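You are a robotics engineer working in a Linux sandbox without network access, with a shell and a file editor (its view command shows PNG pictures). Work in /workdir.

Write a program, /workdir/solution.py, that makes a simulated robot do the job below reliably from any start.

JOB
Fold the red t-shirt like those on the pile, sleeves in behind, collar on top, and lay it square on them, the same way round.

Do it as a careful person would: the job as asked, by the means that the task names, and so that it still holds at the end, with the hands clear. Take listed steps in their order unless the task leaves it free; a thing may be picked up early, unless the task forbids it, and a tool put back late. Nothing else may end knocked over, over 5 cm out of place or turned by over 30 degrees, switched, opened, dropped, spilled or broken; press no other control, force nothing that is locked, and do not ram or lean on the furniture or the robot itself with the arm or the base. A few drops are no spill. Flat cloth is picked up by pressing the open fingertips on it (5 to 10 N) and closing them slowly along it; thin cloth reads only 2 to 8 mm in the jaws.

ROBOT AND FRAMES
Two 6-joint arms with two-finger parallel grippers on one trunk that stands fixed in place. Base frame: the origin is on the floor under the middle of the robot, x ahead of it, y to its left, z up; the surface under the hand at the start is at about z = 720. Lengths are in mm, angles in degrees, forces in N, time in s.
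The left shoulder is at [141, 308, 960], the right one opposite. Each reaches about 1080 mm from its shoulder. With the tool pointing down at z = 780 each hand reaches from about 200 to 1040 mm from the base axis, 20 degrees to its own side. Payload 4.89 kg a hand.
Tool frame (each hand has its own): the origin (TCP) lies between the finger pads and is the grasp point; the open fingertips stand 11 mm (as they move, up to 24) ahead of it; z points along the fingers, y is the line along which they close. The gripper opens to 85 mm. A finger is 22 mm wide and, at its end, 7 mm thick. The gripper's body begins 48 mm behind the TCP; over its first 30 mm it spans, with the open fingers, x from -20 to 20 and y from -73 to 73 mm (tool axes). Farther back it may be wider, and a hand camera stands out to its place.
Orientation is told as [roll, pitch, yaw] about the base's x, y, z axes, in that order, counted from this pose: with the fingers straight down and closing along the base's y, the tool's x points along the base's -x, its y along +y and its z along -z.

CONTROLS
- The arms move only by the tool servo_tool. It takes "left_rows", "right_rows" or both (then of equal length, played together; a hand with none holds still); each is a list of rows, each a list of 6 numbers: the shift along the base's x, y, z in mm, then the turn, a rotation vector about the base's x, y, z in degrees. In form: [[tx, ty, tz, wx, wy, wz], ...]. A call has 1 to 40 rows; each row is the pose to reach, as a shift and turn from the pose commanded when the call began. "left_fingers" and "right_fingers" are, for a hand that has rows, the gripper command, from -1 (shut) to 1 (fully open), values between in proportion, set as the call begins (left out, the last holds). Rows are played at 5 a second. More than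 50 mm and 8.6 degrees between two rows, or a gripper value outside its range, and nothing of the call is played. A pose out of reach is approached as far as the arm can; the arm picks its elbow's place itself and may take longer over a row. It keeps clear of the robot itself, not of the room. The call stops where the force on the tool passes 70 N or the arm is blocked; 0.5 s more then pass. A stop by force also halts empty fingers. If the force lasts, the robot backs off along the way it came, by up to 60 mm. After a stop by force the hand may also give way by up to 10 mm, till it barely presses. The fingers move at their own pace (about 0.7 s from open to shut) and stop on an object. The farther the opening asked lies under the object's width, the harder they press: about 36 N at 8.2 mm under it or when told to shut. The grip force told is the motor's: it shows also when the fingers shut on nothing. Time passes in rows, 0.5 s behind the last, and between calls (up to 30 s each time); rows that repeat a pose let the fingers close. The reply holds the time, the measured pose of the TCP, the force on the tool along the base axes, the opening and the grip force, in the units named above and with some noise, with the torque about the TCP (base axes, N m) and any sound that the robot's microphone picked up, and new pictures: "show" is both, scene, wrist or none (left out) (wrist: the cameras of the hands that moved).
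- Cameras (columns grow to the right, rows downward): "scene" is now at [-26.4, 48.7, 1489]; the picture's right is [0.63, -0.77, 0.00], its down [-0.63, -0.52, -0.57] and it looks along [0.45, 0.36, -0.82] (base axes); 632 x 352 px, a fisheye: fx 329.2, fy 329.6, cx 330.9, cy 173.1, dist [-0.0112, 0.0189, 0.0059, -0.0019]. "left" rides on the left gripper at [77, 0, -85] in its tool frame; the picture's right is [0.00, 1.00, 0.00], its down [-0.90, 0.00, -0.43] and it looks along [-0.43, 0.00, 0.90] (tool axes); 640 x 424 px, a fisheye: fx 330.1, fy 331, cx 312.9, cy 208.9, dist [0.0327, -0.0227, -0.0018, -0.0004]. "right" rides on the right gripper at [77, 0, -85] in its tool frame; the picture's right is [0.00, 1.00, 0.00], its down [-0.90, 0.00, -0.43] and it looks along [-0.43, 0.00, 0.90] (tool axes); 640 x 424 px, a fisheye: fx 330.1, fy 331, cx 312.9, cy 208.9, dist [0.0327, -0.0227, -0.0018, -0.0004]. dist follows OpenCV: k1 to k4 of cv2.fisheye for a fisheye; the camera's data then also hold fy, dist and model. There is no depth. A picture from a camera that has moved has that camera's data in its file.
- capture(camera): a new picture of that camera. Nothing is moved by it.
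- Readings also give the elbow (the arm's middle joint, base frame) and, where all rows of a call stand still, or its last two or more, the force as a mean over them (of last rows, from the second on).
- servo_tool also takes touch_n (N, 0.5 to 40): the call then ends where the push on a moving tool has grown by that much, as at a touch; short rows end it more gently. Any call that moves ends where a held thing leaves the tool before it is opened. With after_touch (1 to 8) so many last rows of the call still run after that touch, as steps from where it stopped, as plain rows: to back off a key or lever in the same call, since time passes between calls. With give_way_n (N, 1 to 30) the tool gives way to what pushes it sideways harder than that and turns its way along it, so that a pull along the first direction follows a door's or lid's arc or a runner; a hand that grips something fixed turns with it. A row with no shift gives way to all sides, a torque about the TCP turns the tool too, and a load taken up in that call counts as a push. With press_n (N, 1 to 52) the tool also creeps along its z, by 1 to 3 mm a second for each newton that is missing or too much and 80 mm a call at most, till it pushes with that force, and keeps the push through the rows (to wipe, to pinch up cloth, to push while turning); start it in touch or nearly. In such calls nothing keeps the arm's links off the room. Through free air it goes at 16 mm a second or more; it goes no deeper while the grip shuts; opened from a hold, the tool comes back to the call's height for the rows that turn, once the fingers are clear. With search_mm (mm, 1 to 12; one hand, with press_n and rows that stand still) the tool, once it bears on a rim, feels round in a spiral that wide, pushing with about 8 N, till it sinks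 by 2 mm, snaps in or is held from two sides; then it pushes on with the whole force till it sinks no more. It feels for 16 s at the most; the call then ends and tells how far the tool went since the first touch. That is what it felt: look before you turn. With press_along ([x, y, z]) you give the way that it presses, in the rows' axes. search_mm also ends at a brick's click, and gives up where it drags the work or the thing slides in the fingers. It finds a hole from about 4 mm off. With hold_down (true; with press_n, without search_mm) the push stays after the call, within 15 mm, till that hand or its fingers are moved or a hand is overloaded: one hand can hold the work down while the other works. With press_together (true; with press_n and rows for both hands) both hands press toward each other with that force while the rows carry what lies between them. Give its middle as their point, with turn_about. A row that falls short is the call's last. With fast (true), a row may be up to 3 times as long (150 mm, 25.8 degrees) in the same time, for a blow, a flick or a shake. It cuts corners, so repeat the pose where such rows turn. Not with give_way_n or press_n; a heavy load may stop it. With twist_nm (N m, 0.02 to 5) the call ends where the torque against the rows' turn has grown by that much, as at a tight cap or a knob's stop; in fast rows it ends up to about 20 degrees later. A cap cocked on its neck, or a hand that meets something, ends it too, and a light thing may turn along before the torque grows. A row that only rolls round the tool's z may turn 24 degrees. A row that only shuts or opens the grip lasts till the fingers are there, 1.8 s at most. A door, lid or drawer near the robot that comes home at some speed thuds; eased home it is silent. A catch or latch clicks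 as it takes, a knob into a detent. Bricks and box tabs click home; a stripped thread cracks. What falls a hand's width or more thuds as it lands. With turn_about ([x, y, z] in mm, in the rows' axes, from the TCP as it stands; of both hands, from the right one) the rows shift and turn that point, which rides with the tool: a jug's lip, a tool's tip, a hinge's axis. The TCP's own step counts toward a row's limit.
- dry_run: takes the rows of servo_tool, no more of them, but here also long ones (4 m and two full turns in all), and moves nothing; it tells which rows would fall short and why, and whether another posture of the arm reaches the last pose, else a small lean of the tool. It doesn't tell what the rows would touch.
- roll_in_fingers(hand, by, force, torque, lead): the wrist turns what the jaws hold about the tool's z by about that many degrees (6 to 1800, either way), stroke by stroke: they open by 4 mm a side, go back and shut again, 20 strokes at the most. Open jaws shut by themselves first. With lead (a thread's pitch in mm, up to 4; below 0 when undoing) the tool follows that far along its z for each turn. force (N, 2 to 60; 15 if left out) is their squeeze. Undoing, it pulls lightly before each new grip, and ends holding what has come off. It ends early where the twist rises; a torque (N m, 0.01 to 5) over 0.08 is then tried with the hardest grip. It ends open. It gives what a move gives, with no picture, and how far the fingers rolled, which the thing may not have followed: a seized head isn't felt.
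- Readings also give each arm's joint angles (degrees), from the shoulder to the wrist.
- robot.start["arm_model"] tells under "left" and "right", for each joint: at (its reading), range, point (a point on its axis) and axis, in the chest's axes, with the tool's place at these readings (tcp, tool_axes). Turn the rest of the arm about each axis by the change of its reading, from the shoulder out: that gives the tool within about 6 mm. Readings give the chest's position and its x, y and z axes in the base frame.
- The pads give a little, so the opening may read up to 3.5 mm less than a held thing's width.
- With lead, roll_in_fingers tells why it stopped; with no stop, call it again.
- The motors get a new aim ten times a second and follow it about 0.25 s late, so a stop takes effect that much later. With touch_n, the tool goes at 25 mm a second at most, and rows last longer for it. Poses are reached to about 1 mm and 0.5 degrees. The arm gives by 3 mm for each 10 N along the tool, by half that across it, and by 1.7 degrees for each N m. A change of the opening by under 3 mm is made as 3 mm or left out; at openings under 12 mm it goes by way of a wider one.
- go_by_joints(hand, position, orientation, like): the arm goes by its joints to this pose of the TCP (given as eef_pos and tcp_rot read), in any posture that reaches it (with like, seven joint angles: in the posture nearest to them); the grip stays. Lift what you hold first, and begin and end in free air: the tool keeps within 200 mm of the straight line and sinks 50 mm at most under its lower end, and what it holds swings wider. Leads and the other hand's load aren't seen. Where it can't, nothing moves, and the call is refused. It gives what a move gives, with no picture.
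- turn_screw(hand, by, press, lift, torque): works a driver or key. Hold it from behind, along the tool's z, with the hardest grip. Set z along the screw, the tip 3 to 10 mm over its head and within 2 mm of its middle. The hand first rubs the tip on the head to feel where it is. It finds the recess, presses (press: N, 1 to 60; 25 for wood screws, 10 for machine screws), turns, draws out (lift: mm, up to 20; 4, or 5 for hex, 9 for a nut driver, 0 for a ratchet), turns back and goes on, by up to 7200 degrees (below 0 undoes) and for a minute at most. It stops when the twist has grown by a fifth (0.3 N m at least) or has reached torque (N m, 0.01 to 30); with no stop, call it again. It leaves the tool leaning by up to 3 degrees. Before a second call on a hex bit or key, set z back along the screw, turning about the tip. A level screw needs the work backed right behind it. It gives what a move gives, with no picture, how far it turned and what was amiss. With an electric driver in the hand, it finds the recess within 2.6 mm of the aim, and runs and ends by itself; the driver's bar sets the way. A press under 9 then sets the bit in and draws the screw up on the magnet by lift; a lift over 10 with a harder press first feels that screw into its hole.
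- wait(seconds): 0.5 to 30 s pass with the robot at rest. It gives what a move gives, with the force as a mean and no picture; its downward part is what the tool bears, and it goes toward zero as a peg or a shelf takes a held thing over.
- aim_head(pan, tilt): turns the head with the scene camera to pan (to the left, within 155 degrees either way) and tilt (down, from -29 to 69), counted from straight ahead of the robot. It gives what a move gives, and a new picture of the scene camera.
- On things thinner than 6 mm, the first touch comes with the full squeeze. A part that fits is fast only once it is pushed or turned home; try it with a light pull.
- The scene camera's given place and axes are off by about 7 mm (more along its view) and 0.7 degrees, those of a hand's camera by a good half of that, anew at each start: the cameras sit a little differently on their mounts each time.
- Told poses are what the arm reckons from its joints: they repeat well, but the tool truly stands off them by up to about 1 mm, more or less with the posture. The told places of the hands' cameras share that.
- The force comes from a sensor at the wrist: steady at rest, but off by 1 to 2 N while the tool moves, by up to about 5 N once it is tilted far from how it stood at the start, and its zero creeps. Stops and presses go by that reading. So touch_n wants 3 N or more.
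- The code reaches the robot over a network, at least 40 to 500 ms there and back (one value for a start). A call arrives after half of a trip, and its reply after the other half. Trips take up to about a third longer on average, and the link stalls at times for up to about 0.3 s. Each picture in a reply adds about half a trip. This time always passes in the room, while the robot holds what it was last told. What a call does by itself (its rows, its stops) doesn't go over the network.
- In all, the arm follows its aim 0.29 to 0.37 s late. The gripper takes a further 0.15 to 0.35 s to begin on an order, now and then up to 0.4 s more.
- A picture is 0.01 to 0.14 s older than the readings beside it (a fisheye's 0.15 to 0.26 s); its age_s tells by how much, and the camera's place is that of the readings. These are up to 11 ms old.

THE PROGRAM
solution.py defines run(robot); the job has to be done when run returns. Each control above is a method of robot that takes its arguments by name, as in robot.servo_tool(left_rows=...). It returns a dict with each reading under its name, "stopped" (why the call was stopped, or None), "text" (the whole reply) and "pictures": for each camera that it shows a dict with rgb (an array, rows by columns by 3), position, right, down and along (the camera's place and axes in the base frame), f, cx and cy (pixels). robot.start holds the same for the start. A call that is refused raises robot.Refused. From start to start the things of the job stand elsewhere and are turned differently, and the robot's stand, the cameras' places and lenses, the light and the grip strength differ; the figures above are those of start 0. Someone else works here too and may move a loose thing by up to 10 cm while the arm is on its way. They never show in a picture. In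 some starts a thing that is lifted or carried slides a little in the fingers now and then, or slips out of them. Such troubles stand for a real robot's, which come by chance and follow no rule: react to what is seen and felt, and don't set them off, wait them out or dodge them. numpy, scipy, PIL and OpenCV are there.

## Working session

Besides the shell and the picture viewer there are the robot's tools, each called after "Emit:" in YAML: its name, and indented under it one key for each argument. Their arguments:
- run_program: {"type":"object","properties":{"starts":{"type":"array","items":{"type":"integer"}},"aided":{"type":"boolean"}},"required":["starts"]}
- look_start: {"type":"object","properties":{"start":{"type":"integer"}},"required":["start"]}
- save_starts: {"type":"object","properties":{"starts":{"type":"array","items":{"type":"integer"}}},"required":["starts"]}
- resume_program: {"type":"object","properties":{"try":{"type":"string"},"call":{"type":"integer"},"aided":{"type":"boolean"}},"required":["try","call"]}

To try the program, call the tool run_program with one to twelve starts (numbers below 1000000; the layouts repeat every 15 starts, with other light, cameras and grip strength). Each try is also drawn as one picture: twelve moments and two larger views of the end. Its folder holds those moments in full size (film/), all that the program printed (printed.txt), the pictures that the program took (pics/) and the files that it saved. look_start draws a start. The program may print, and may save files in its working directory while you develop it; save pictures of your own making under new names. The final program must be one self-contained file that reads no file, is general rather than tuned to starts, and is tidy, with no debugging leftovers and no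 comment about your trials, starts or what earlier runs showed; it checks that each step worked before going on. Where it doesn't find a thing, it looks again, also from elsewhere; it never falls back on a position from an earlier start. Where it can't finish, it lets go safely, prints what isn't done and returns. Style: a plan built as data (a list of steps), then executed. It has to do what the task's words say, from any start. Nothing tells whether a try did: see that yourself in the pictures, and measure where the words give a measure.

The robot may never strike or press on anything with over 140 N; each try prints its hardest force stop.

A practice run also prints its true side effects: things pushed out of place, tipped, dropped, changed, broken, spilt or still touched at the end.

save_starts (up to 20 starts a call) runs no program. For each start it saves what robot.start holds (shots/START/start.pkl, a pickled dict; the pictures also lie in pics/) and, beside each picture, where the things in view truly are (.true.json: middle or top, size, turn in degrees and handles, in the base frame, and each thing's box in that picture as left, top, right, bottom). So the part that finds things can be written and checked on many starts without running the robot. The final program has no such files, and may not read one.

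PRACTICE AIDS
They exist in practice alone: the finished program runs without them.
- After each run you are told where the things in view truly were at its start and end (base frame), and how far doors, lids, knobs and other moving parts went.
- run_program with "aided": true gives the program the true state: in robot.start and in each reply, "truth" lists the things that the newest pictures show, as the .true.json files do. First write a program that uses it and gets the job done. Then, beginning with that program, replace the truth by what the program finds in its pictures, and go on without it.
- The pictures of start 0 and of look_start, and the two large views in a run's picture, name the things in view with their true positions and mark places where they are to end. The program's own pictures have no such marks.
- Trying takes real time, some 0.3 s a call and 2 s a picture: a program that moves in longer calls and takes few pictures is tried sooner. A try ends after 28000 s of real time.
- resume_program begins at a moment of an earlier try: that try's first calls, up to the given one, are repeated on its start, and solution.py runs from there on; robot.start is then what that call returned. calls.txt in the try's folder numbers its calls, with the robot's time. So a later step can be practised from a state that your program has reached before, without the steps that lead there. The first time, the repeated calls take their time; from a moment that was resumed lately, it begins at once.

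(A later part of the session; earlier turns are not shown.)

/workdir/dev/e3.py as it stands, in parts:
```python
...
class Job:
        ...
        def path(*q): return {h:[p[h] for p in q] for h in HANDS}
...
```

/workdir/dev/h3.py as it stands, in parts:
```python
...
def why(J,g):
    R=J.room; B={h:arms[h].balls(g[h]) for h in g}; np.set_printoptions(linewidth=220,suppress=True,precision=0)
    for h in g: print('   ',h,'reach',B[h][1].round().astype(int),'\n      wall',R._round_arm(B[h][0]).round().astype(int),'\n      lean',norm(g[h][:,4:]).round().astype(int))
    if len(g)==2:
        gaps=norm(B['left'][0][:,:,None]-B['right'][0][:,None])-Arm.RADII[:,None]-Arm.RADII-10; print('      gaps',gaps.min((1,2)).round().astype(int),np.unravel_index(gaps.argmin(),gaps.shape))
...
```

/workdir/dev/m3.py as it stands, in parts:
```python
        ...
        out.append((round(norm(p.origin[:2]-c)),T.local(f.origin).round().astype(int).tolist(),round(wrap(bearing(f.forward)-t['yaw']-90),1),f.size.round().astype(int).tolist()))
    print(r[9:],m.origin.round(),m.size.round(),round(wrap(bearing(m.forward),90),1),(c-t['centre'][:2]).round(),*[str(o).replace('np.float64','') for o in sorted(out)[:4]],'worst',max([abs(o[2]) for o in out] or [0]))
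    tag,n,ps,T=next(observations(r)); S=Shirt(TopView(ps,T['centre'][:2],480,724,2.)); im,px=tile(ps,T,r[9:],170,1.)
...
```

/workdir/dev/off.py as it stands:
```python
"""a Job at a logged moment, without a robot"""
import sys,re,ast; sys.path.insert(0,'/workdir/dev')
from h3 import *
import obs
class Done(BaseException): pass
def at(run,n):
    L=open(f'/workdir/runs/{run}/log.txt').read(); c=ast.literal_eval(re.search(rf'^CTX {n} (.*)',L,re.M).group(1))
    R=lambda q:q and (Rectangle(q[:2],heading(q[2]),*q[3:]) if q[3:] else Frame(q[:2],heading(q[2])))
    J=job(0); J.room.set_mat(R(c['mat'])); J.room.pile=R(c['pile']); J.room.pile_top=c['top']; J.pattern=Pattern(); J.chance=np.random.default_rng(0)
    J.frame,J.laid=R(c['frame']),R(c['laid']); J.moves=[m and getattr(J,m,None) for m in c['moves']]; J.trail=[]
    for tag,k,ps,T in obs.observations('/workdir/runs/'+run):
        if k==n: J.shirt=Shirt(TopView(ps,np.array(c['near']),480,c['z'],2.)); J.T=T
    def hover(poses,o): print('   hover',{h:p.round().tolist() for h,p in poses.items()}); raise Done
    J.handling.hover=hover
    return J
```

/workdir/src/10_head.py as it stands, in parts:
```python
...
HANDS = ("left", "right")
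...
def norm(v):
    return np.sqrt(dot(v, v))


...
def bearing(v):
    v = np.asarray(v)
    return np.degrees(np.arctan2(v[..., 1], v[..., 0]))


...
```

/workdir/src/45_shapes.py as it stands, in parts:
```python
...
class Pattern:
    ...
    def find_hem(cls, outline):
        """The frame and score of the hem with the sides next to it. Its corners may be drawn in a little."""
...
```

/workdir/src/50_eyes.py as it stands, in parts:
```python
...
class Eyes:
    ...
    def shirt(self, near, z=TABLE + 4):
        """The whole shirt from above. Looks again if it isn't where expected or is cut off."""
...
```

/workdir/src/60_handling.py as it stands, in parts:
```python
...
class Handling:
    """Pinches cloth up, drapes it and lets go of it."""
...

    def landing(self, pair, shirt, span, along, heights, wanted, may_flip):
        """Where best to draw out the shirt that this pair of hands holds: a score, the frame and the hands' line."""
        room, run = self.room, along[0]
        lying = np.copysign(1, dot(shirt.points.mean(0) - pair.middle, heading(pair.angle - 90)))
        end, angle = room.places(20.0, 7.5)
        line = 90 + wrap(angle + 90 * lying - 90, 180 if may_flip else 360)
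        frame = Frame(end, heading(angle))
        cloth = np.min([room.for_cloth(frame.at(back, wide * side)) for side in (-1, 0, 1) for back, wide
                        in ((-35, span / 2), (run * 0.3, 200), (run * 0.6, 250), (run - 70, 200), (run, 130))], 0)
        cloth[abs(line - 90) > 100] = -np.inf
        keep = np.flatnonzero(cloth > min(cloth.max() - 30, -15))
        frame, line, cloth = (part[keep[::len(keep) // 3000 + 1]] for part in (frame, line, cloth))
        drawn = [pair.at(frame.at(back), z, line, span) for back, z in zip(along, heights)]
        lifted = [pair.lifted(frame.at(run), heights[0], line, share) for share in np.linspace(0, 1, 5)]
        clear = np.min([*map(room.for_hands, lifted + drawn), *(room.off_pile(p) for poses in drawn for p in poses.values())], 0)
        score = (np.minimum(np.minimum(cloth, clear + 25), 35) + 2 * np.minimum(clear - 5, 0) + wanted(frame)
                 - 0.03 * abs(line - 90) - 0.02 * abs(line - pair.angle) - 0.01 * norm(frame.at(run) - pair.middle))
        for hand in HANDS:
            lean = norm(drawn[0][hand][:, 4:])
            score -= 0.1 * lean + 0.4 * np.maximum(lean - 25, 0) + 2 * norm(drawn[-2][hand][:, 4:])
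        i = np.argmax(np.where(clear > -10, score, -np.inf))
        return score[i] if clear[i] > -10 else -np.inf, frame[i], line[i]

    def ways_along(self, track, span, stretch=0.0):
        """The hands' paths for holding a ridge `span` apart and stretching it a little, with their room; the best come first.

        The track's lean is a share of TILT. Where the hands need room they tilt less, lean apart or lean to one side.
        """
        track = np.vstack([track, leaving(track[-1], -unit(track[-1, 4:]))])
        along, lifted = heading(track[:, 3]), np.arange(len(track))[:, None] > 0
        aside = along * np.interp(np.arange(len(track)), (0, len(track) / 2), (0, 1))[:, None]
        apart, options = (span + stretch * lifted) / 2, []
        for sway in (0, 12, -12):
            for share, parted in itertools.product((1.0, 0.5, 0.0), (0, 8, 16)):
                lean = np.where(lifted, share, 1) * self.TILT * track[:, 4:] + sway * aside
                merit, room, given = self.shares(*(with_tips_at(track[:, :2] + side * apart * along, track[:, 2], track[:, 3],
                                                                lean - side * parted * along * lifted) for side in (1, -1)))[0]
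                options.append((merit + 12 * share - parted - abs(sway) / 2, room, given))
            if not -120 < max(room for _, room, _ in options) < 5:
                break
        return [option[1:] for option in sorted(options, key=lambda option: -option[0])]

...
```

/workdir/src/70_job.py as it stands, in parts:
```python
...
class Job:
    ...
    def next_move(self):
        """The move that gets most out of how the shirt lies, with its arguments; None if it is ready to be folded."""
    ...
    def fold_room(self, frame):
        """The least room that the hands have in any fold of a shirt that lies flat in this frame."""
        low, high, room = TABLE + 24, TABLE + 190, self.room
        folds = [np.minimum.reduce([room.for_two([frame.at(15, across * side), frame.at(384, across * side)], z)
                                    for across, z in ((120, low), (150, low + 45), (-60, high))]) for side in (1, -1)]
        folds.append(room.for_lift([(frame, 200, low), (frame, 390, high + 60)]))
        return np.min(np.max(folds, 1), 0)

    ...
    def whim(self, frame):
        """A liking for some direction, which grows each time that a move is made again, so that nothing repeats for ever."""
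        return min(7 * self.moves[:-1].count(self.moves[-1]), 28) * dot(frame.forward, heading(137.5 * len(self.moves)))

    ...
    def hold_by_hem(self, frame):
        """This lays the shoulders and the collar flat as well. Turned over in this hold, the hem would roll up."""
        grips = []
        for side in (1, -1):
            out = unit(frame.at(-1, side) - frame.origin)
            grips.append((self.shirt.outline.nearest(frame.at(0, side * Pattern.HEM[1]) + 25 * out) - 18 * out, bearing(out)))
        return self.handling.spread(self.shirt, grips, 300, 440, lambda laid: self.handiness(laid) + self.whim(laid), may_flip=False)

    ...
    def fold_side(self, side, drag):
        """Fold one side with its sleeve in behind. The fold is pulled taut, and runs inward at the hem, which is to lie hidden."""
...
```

View /workdir/view/a.png

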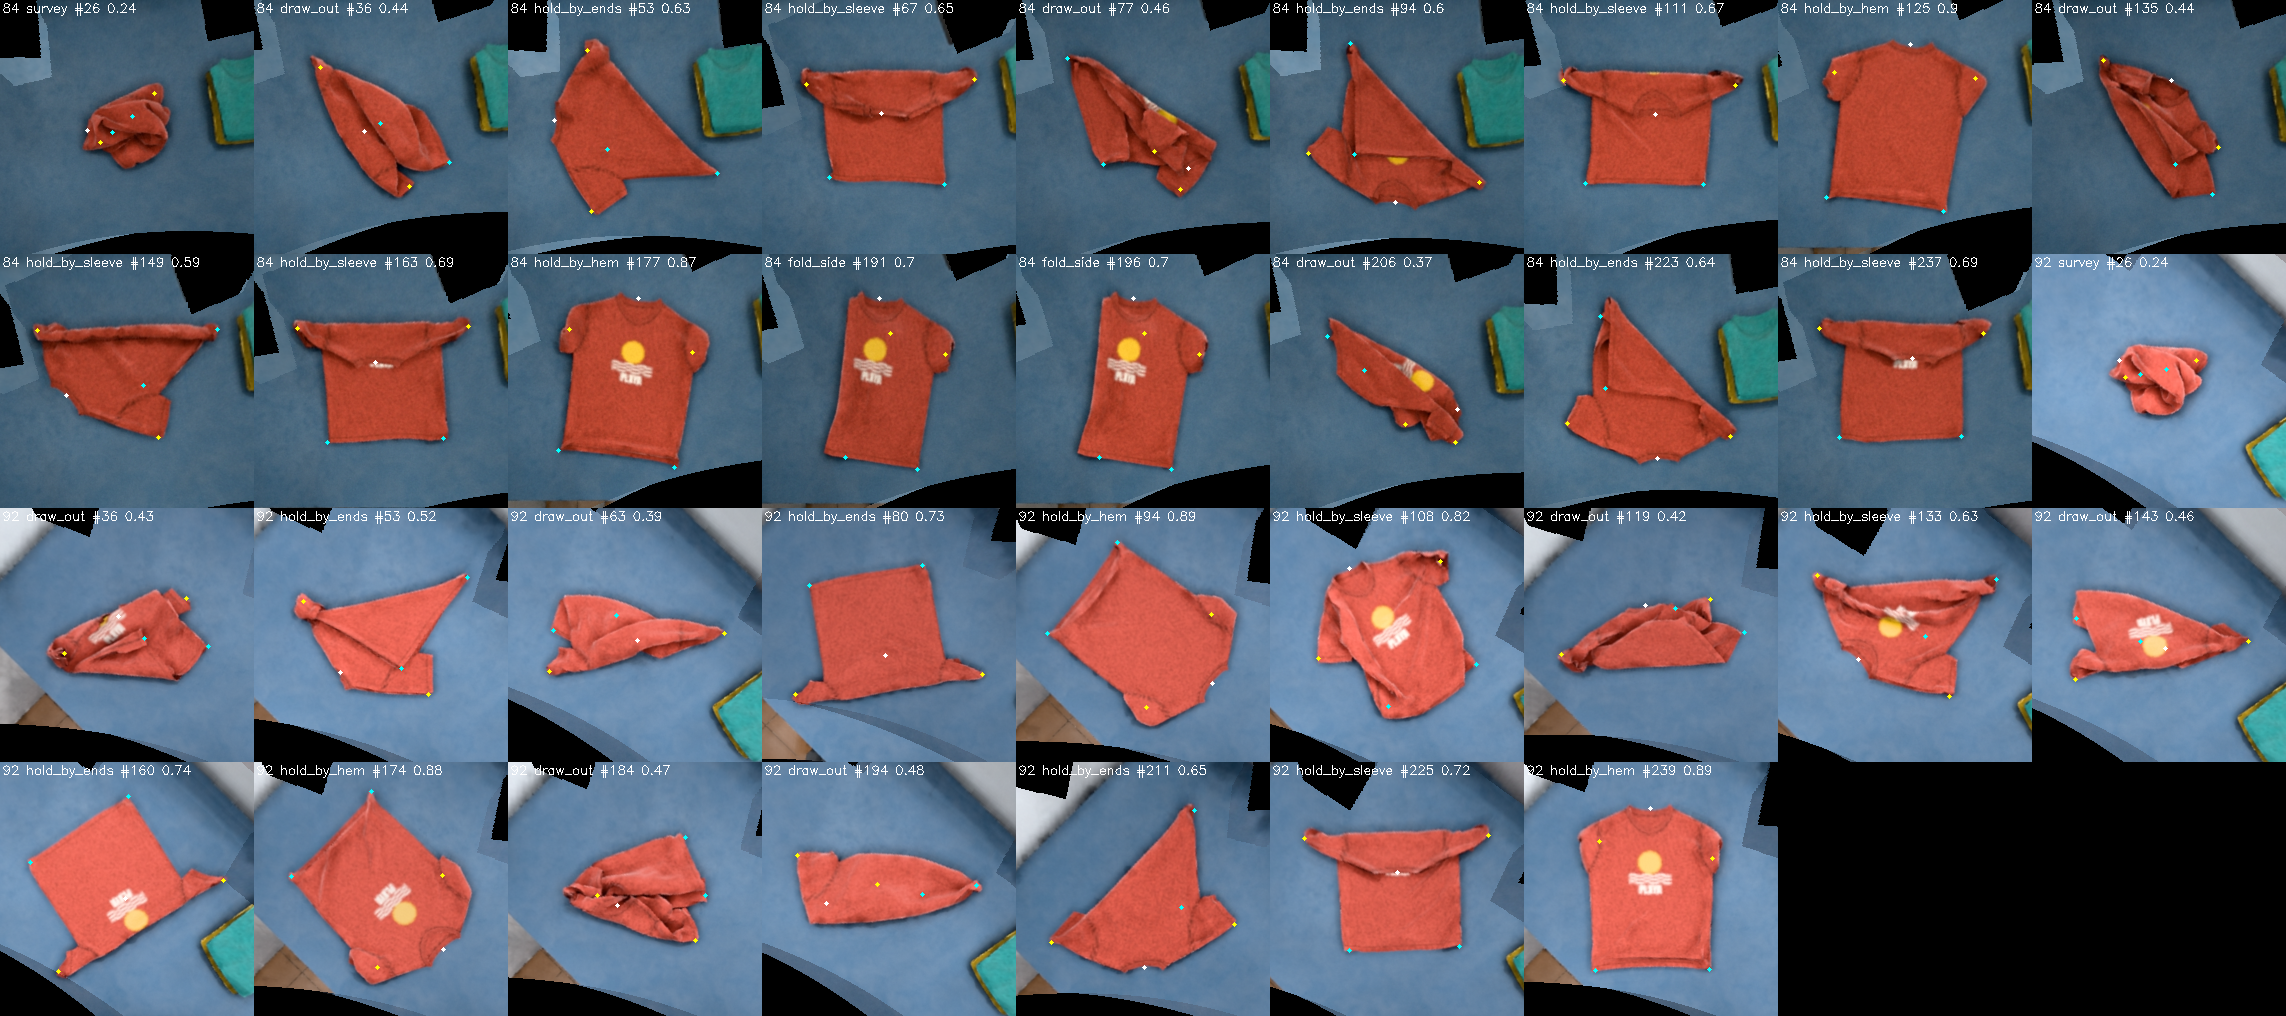

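View /workdir/view/b.png

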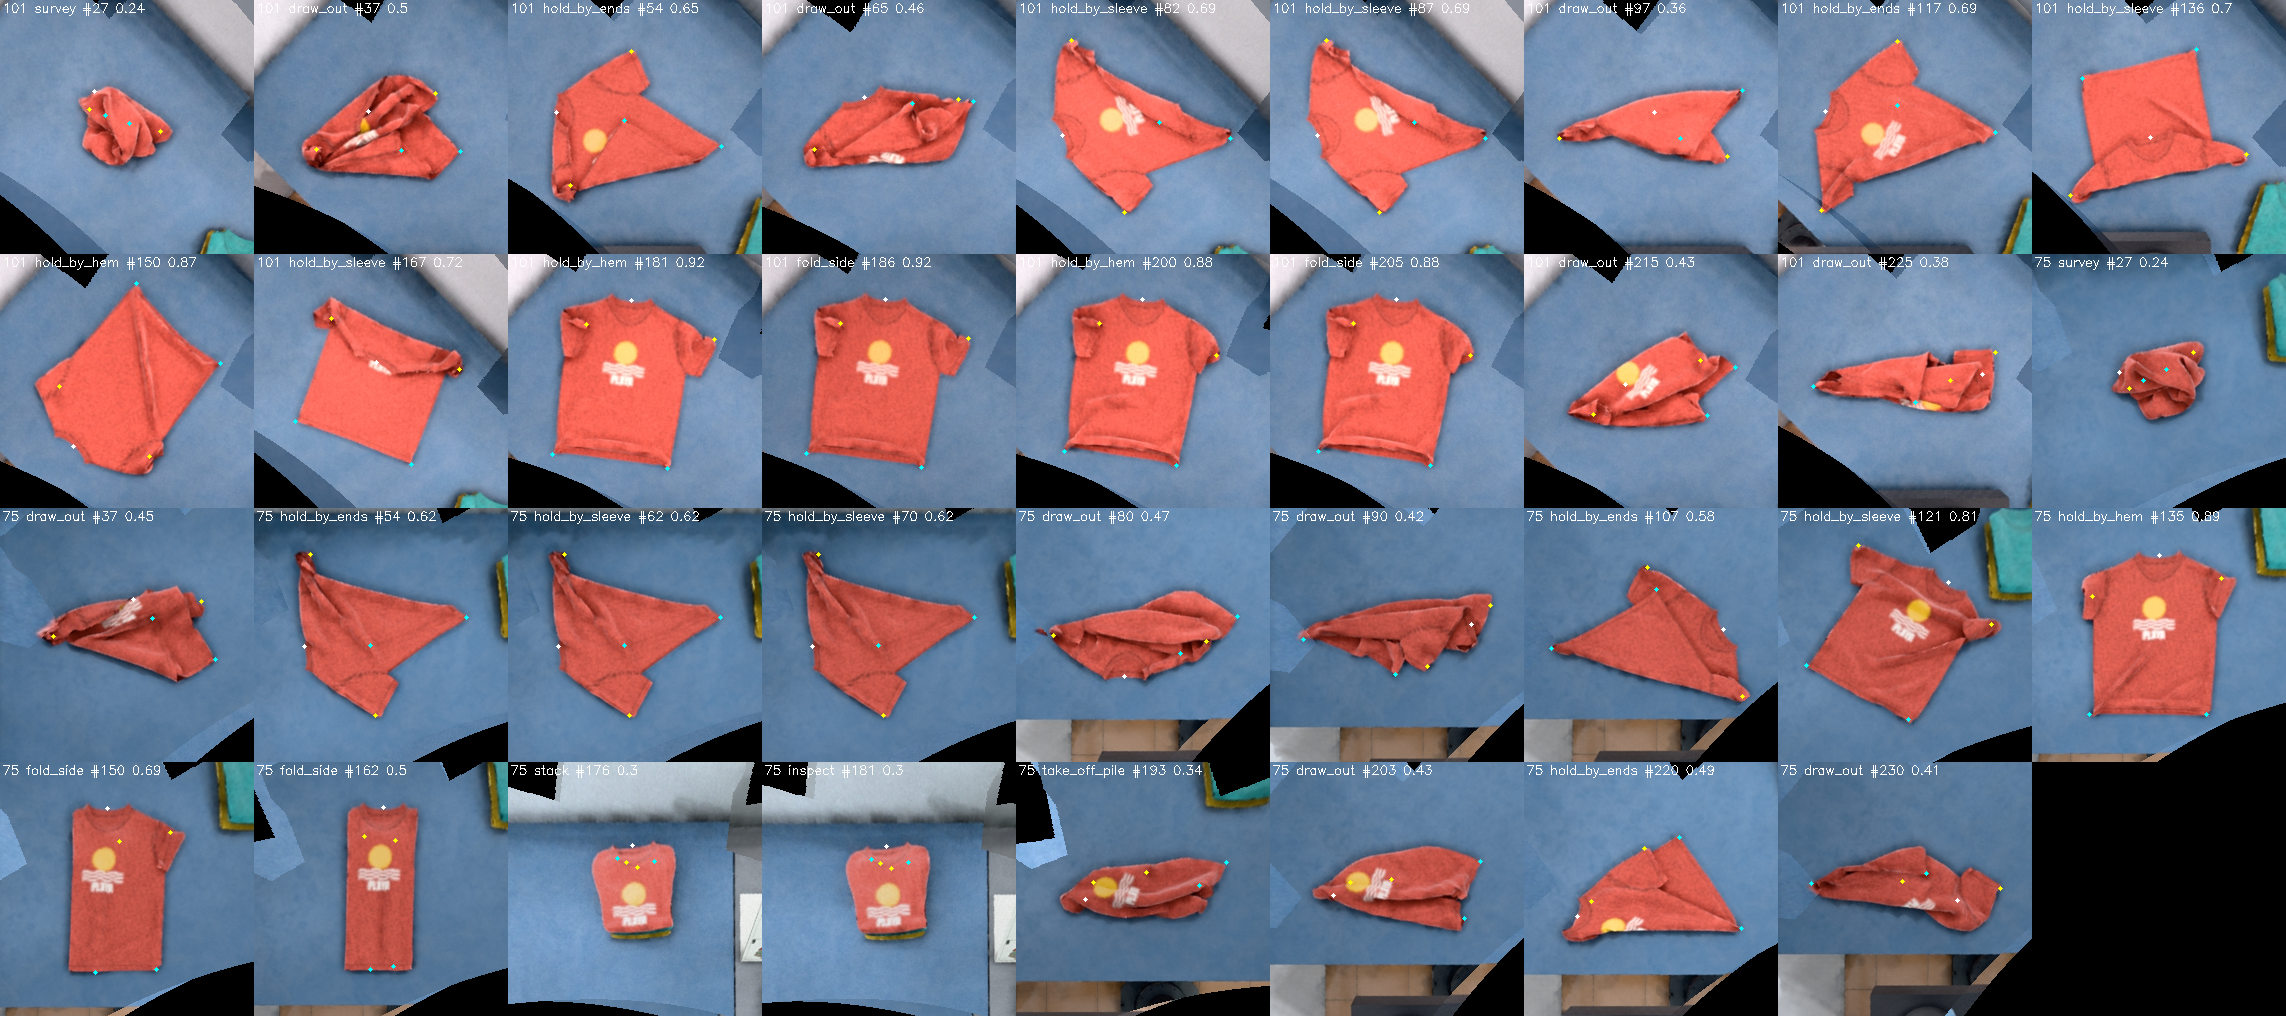

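```bash
cd /workdir && grep -n -A8 -m1 '>> fold_side' runs/028_start101/log.txt | cut -c1-420; grep -n -A6 -m2 '>> hold_by_sleeves' runs/028_start75/log.txt | cut -c1-420; grep -n -A14 -m1 '>> fold_side' runs/028_start84/log.txt | cut -c1-220; grep -n -B5 'not folded straight' runs/028_start84/log.txt | cut -c1-120;  cat > /tmp/t1.py <<'E'
import sys; sys.path.insert(0,'/workdir/dev')
from off import *
J=at('028_start101',181); print(J.next_move(), J.fold_room(J.frame), J.frame.origin,bearing(J.frame.forward)); H=J.handling
def follow(shirt,opening,track,*hold):
    for r,g in H.ways_along(track,*hold)[:2]:
        print(round(r),{h:p[[0,3,-3]].round().tolist() for h,p in g.items()}); why(J,g)
    raise Done
H.follow=follow
try: J.fold_side(1,25)
except Done: pass
E
python3 /tmp/t1.py
```

```text
217:>> fold_side 1 25
218-  = neck [ 761.9 -286.3]
219-!! trouble in fold_side the hands have no room for this fold
220-#182 [2561] t=430.1 n=6 left=0.18  |l 492 -59 1219.9 r -16 -5 -24 F -0 1 -1 w49.6
221-#183 [2564] t=432.7 n=6 right=0.18  |r 483 -340 1219.5 r 11 6 -24 F -1 -1 0 w49.9
222-  = put_down None
223-#184 [2566] t=434.8 n=3 left=1.0 right=1.0  |l 478 -74 1219.8 r -16 -6 -27 F 0 0 0 w85.1 |r 469 -366 1219.3 r 11 6 -28 F -1 -0 1 w84.8
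224-OBS fold_side 186 [ 560.8 -298.6] area 135348.0 print 3640.0 {'centre': [575.0, -272.0, 724.0], 'top_z': 744.0, 'own_corners': [[371.0, -84.0, 722.0], [334.0, -384.0, 733.0], [669.0, -505.0, 726.0], [708.0, -173.0, 743.0]], 'lies_open': 0.92, 'neck': [771.0, -290.0, 722.0]}
225-CTX 186 {'at': [478.0, -75.0, 1220.0], 'right': [469.0, -366.0, 1220.0], 'error': {'left': [-5.14, 1.69], 'right': [5.39, -0.44]}, 'mat': [413.5, -501.5, -44.56, 782.4, 1178.6], 'pile': [173.5, -754.5, -19.09, 226.0, 185.4], 'top': 760.3001827699777, 'near': [561.0, -299.0], 'z': 725.0, 'frame': [358.3, -240.2, -6.52], 'laid': [373.5, -241.5, -7.5], 'moves': [None, 'draw_out', 'hold_by_ends', 'draw_out', 'hold_by
58:>> hold_by_sleeves F([858.6 139.2] 116.3)
59-#55 [783] t=113.5 n=8 right=-0.06  |r 516 315 811.6 r 0 0 109 F -0 1 0 w39.7
60-#56 [787] t=116.7 n=8 left=-0.06  |l 904 508 826.4 r -0 -0 -38 F -0 -0 1 w40.3
61-      left hand out of reach, approached as far as the arm can: row 8 (row 8: the arm would meet the other arm; short by 16.0 mm and 1.0 degrees)
62-!! trouble in hold_by_sleeves an arm did not get where it was sent
63-#57 [790] t=119.6 n=8 left=0.18  |l 904 509 900.4 r -0 -0 -38 F 0 -0 -0 w50.5
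64-#58 [794] t=122.3 n=8 right=0.18  |r 516 315 841.8 r -0 -0 109 F 0 1 0 w49.6
--
73:>> hold_by_sleeves F([858.3 139.4] 116.3)
74-#63 [818] t=136.5 n=8 right=-0.06  |r 517 316 811.6 r 0 0 108 F -0 1 1 w40.0
75-#64 [823] t=139.7 n=8 left=-0.06  |l 905 509 828.0 r -0 -0 -37 F -0 0 1 w40.0
76-      left hand out of reach, approached as far as the arm can: row 8 (row 8: the arm would meet the other arm; short by 18.0 mm and 1.0 degrees)
77-!! trouble in hold_by_sleeves an arm did not get where it was sent
78-#65 [826] t=142.3 n=8 left=0.18  |l 905 509 900.0 r -0 -0 -37 F -0 -0 -0 w49.9
79-#66 [829] t=145.0 n=8 right=0.18  |r 516 316 840.4 r 0 0 108 F -0 1 -0 w49.9
219:>> fold_side 1 25
220-  = neck [757.4 164.6]
221-#178 [2598] t=405.0 n=8 left=-0.06 right=-0.06  |l 742 252 810.1 r 0 0 -6 F 0 2 0 w40.5 |r 383 293 810.1 r -0 0 -6 F 1 1 0 w40.5
222-   dry: every row is in reach
223-  = can_follow True
224-  = has_moved False
225-  = has_moved False
226-#181 [2603] t=406.8 n=1   |l 742 252 764.3 r 0 0 -6 F 0 0 0 w40.5 |r 384 293 764.6 r -0 0 -6 F 1 0 -1 w40.5
227-#182 [2613] t=408.8 n=6 touch_n=6 touch |l 742 252 745.4 r 0 0 -6 F -0 1 2 w40.5
228-#183 [2631] t=410.9 n=6 touch_n=6 touch |r 383 293 745.4 r -0 0 -6 F 1 -0 2 w40.5
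229-#184 [2645] t=412.5 n=1 left=-1.0 right=-1.0  |l 742 251 746.8 r 0 0 -6 F 0 0 3 w3.6 |r 384 294 746.7 r 0 0 -6 F 1 -0 5 w3.6
230-#185 [2675] t=417.1 n=19   |l 755 275 756.1 r 0 0 -6 F -0 1 0 w3.6 |r 376 318 756.1 r -0 -0 -6 F 1 -0 1 w3.6
231-#186 [2694] t=419.8 n=7 left=-0.29 right=-0.29  |l 760 316 800.8 r 0 0 -6 F 0 0 -0 w29.7 |r 381 358 799.5 r -0 -0 -6 F 1 -0 -0 w29.7
232-#187 [2698] t=423.1 n=8 left=1.0  |l 485 482 1219.8 r 0 0 8 F 0 1 0 w85.2
233-#188 [2701] t=425.7 n=9 right=1.0  |r 509 30 1219.3 r 14 2 18 F -0 1 0 w84.9
235-OBS fold_side 191 [564.1 187. ] area 104616.0 print 3908.0 {'centre': [577.0, 204.0, 727.0], 'top_z': 751.0, 'own_co
236-CTX 191 {'at': [478.0, 260.0, 1220.0], 'right': [508.0, 30.0, 1220.0], 'error': {'left': [-3.06, 6.85], 'right': [-6
237-  = edge (F([587.1 310.6] 82.8) 15.66)
238-  = edge (F([354.4 254.4] 171.8) 0.85)
239-  = neck [765.5 208.1]
240:!! trouble in fold_side the side is not folded straight
None -6.482472784835267 [ 358.3657317  -240.18091862] -6.57954876410482
-24 {'right': [[745.0, -200.0, 744.0, -6.0, 0.0, 0.0], [736.0, -362.0, 914.0, -6.0, 0.0, 0.0], [756.0, -171.0, 755.0, -6.0, -1.0, -14.0]], 'left': [[382.0, -163.0, 744.0, -6.0, 0.0, 0.0], [358.0, -323.0, 914.0, -6.0, 0.0, 0.0], [378.0, -131.0, 755.0, -6.0, -1.0, -14.0]]}
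    right reach [195 203 204 204 204 197 190 183 177 164 146 125 121] 
      wall [ 73 110 152 181 181 168 141 110  77  44  11 -20 -20] 
      lean [ 0  0  0  0  0  2  5  7  9 12 14 14 14]
    left reach [204 202 146  85  85 129 172 189 184 178 171 169 169] 
      wall [ 99  85 118 144 144 145 122  95  89  93  96  73  73] 
      lean [ 0  0  0  0  0  2  5  7  9 12 14 14 14]
      gaps [ 84  44  16 -24 -24   4  26  44  66  89 114 126 112] (np.int64(3), np.int64(7), np.int64(14))
-20 {'right': [[745.0, -200.0, 744.0, -6.0, 0.0, 0.0], [738.0, -363.0, 914.0, -6.0, -6.0, 1.0], [760.0, -177.0, 755.0, -6.0, -12.0, 1.0]], 'left': [[382.0, -163.0, 744.0, -6.0, 0.0, 0.0], [360.0, -323.0, 914.0, -6.0, -6.0, 1.0], [382.0, -138.0, 755.0, -6.0, -12.0, 1.0]]}
    right reach [195 194 190 177 168 161 151 144 139 132 123 106 101] 
      wall [ 73 109 149 161 154 157 127 100  76  52  27  -4  -4] 
      lean [ 0  2  4  6  7  9 11 12 12 12 12 12 12]
    left reach [204 197 136  72  67  96 123 151 180 180 181 183 183] 
      wall [ 99  89 123 151 154 159 135 110 113 117 106  84  84] 
      lean [ 0  2  4  6  7  9 11 12 12 12 12 12 12]
      gaps [ 84  47  15 -20 -19  -2  17  36  55  75  94  97  81] (np.int64(3), np.int64(7), np.int64(14))
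```

```bash
cd /workdir && cat > dev/k25.py <<'E'
"""best landings of the hem hold at logged moments: k25.py RUN:n ..."""
import sys; sys.path.insert(0,'/workdir/dev')
from off import *
import inspect,textwrap
src=open('/workdir/src/60_handling.py').read(); a=src.index('    def landing('); b=src.index('    def ways_along')
code=textwrap.dedent(src[a:b]).replace("    i = np.argmax(np.where","    SHOW(locals())\n    i = np.argmax(np.where")
def SHOW(v):
    fr=v['frame']; s=np.where(v['clear']>-10,v['score'],-999); R=J.fold_room(fr); print('  pair',{h:p[[0,1,3]].round().tolist() for h,p in v['pair'].first.items()},len(s))
    for nm,i in (('best',np.argmax(s)),('roomy',np.argmax(np.where(R>8,s,-9999)))):
        print('    ',nm,fr.origin[i].round(),round(bearing(fr.forward[i]),1),'score',s[i].round(),'cloth',v['cloth'][i].round(),'clear',v['clear'][i].round(),'fold',R[i].round(),'whim',J.whim(fr[i]).round(),'lean',[norm(v['drawn'][0][h][i,4:]).round() for h in HANDS])
G=Handling.landing.__globals__; G['SHOW']=SHOW; exec(code,G); Handling.landing=G['landing']
for a in sys.argv[1:]:
    r,n=a.split(':'); J=at(r,int(n)); print(a); body,_=J.pattern.find_hem(J.shirt.outline); J.moves.append(J.hold_by_hem)
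    try: J.hold_by_hem(body)
    except Done: pass
    except Trouble as e: print(e)
E
python3 dev/k25.py 028_start101:167 028_start101:186 028_start86:71 028_start83:73 028_start77:70 2>&1 | sed 's/np.float64//g'; grep -h '= mat' runs/02[568]*/log.txt | awk '{print}' | sed 's/.*R(//' | awk '{print $(NF-1),$NF}' | tr '\n' ' '
```

```text
028_start101:167
  pair {'left': [487.0, -295.0, -66.0], 'right': [390.0, -563.0, 24.0]} 1805
     best [ 374. -242.] -7.5 score -49.0 cloth 7.0 clear 13.0 fold -4.0 whim 7.0 lean [(60.0), (16.0)]
     roomy [ 414. -182.] -45.0 score -999.0 cloth 105.0 clear -129.0 fold 9.0 whim 6.0 lean [(64.0), (0.0)]
  pair {'left': [487.0, -295.0, -66.0], 'right': [390.0, -563.0, -156.0]} 1805
     best [ 374. -242.] -7.5 score -49.0 cloth 7.0 clear 13.0 fold -4.0 whim 7.0 lean [(60.0), (16.0)]
     roomy [ 414. -182.] -45.0 score -999.0 cloth 105.0 clear -129.0 fold 9.0 whim 6.0 lean [(64.0), (0.0)]
  pair {'left': [486.0, -292.0, 114.0], 'right': [390.0, -563.0, 24.0]} 1805
     best [ 354. -182.] -15.0 score -65.0 cloth 12.0 clear -0.0 fold -7.0 whim 7.0 lean [(56.0), (8.0)]
     roomy [ 414. -182.] -45.0 score -999.0 cloth 105.0 clear -129.0 fold 9.0 whim 6.0 lean [(64.0), (0.0)]
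  pair {'left': [486.0, -292.0, 114.0], 'right': [390.0, -563.0, -156.0]} 1805
     best [ 354. -182.] -15.0 score -65.0 cloth 12.0 clear -0.0 fold -7.0 whim 7.0 lean [(56.0), (8.0)]
     roomy [ 414. -182.] -45.0 score -999.0 cloth 105.0 clear -129.0 fold 9.0 whim 6.0 lean [(64.0), (0.0)]
   hover {'left': [487.0, -295.0, 744.0, -66.0, 0.0, 0.0], 'right': [390.0, -563.0, 744.0, 24.0, 0.0, 0.0]}
028_start101:186
  pair {'left': [388.0, -105.0, -52.0], 'right': [355.0, -377.0, 38.0]} 1805
     best [ 374. -242.] -7.5 score -65.0 cloth 7.0 clear 13.0 fold -4.0 whim -9.0 lean [(60.0), (16.0)]
     roomy [ 414. -182.] -45.0 score -999.0 cloth 105.0 clear -129.0 fold 9.0 whim -14.0 lean [(64.0), (0.0)]
  pair {'left': [388.0, -105.0, -52.0], 'right': [355.0, -377.0, -142.0]} 1805
     best [ 374. -242.] -7.5 score -65.0 cloth 7.0 clear 13.0 fold -4.0 whim -9.0 lean [(60.0), (16.0)]
     roomy [ 414. -182.] -45.0 score -999.0 cloth 105.0 clear -129.0 fold 9.0 whim -14.0 lean [(64.0), (0.0)]
   hover {'left': [388.0, -105.0, 744.0, -52.0, 0.0, 0.0], 'right': [355.0, -377.0, 744.0, 38.0, 0.0, 0.0]}
028_start86:71
  pair {'left': [476.0, -256.0, -67.0], 'right': [356.0, -501.0, 23.0]} 2011
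     best [ 347. -132.] -22.5 score -32.0 cloth 12.0 clear 11.0 fold 12.0 whim 0.0 lean [(56.0), (0.0)]
     roomy [ 347. -132.] -22.5 score -32.0 cloth 12.0 clear 11.0 fold 12.0 whim 0.0 lean [(56.0), (0.0)]
  pair {'left': [476.0, -256.0, -67.0], 'right': [356.0, -501.0, -157.0]} 2011
     best [ 367. -172.] -15.0 score -43.0 cloth 7.0 clear 13.0 fold 5.0 whim 0.0 lean [(60.0), (8.0)]
     roomy [ 367. -132.] -22.5 score -61.0 cloth 19.0 clear -3.0 fold 12.0 whim 0.0 lean [(64.0), (0.0)]
  pair {'left': [476.0, -256.0, 113.0], 'right': [356.0, -501.0, 23.0]} 2011
     best [ 347. -132.] -22.5 score -32.0 cloth 12.0 clear 11.0 fold 12.0 whim 0.0 lean [(56.0), (0.0)]
     roomy [ 347. -132.] -22.5 score -32.0 cloth 12.0 clear 11.0 fold 12.0 whim 0.0 lean [(56.0), (0.0)]
  pair {'left': [476.0, -256.0, 113.0], 'right': [356.0, -501.0, -157.0]} 2011
     best [ 367. -172.] -15.0 score -51.0 cloth 7.0 clear 12.0 fold 5.0 whim 0.0 lean [(60.0), (8.0)]
     roomy [ 367. -132.] -22.5 score -61.0 cloth 19.0 clear -3.0 fold 12.0 whim 0.0 lean [(64.0), (0.0)]
   hover {'left': [476.0, -256.0, 744.0, -67.0, 0.0, 0.0], 'right': [356.0, -501.0, 744.0, 23.0, 0.0, 0.0]}
028_start83:73
  pair {'left': [461.0, -37.0, -87.0], 'right': [266.0, -229.0, 3.0]} 1880
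     best [358. -30.] -30.0 score 8.0 cloth 40.0 clear 5.0 fold 29.0 whim 0.0 lean [(52.0), (0.0)]
     roomy [358. -30.] -30.0 score 8.0 cloth 40.0 clear 5.0 fold 29.0 whim 0.0 lean [(52.0), (0.0)]
  pair {'left': [461.0, -37.0, 93.0], 'right': [266.0, -229.0, 3.0]} 1880
     best [358. -30.] -30.0 score 8.0 cloth 40.0 clear 5.0 fold 29.0 whim 0.0 lean [(52.0), (0.0)]
     roomy [358. -30.] -30.0 score 8.0 cloth 40.0 clear 5.0 fold 29.0 whim 0.0 lean [(52.0), (0.0)]
  pair {'left': [461.0, -37.0, -87.0], 'right': [268.0, -227.0, 183.0]} 1880
     best [ 438. -670.] 60.0 score -999.0 cloth -8.0 clear -500.0 fold -180.0 whim -0.0 lean [(8.0), (64.0)]
     roomy [ 458. -570.] 97.5 score -999.0 cloth 0.0 clear -558.0 fold 11.0 whim -0.0 lean [(0.0), (64.0)]
  pair {'left': [461.0, -37.0, 93.0], 'right': [268.0, -227.0, 183.0]} 1880
     best [ 438. -670.] 60.0 score -999.0 cloth -8.0 clear -500.0 fold -180.0 whim -0.0 lean [(64.0), (64.0)]
     roomy [ 458. -570.] 97.5 score -999.0 cloth 0.0 clear -558.0 fold 11.0 whim -0.0 lean [(64.0), (64.0)]
   hover {'left': [461.0, -37.0, 744.0, -87.0, 0.0, 0.0], 'right': [266.0, -229.0, 744.0, 3.0, -3.0, -3.0]}
028_start77:70
  pair {'left': [402.0, -89.0, -29.0], 'right': [463.0, -357.0, 61.0]} 2082
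     best [ 380. -132.] 0.0 score 18.0 cloth 43.0 clear 13.0 fold 30.0 whim 0.0 lean [(36.0), (20.0)]
     roomy [ 380. -132.] 0.0 score 18.0 cloth 43.0 clear 13.0 fold 30.0 whim 0.0 lean [(36.0), (20.0)]
  pair {'left': [402.0, -89.0, -29.0], 'right': [463.0, -357.0, -119.0]} 2082
     best [ 380. -132.] 0.0 score 18.0 cloth 43.0 clear 13.0 fold 30.0 whim 0.0 lean [(36.0), (20.0)]
     roomy [ 380. -132.] 0.0 score 18.0 cloth 43.0 clear 13.0 fold 30.0 whim 0.0 lean [(36.0), (20.0)]
   hover {'left': [402.0, -89.0, 744.0, -29.0, 0.0, 0.0], 'right': [463.0, -357.0, 744.0, 61.0, 0.0, 0.0]}
791.4 1191.6]) [1186.7 792.1]) [1206.5 798.5]) 792.3 1194.4]) 787. 1189.6]) 796.5 1194.3]) [1197.6 792.5]) [1212. 790.3]) 798. ]) 792. ]) 792.3 1196.7]) [1172.7 803.7]) 798.8 1199.8]) 798.8 1199.4]) [1186.4 797.9]) 795.8 1197.2]) 780.7 1205.6]) 794.3 1192.4]) [1199.8 786.7]) [1197.1 787.5]) 792.8 1200.8]) [1197.9 779.7]) [1196.4 789.5]) [1209.5 791.7]) [1178.6 782.4]) 789.3 1191.7]) [1193.5 794.3]) [1192.3 799.7]) 790.8 1196.8]) 1188. ]) [1203.6 792.3]) 789. ]) [1196.9 796.9]) [1200.1 796.6]) [1198. 793.1]) [1197. 793.3]) 
```

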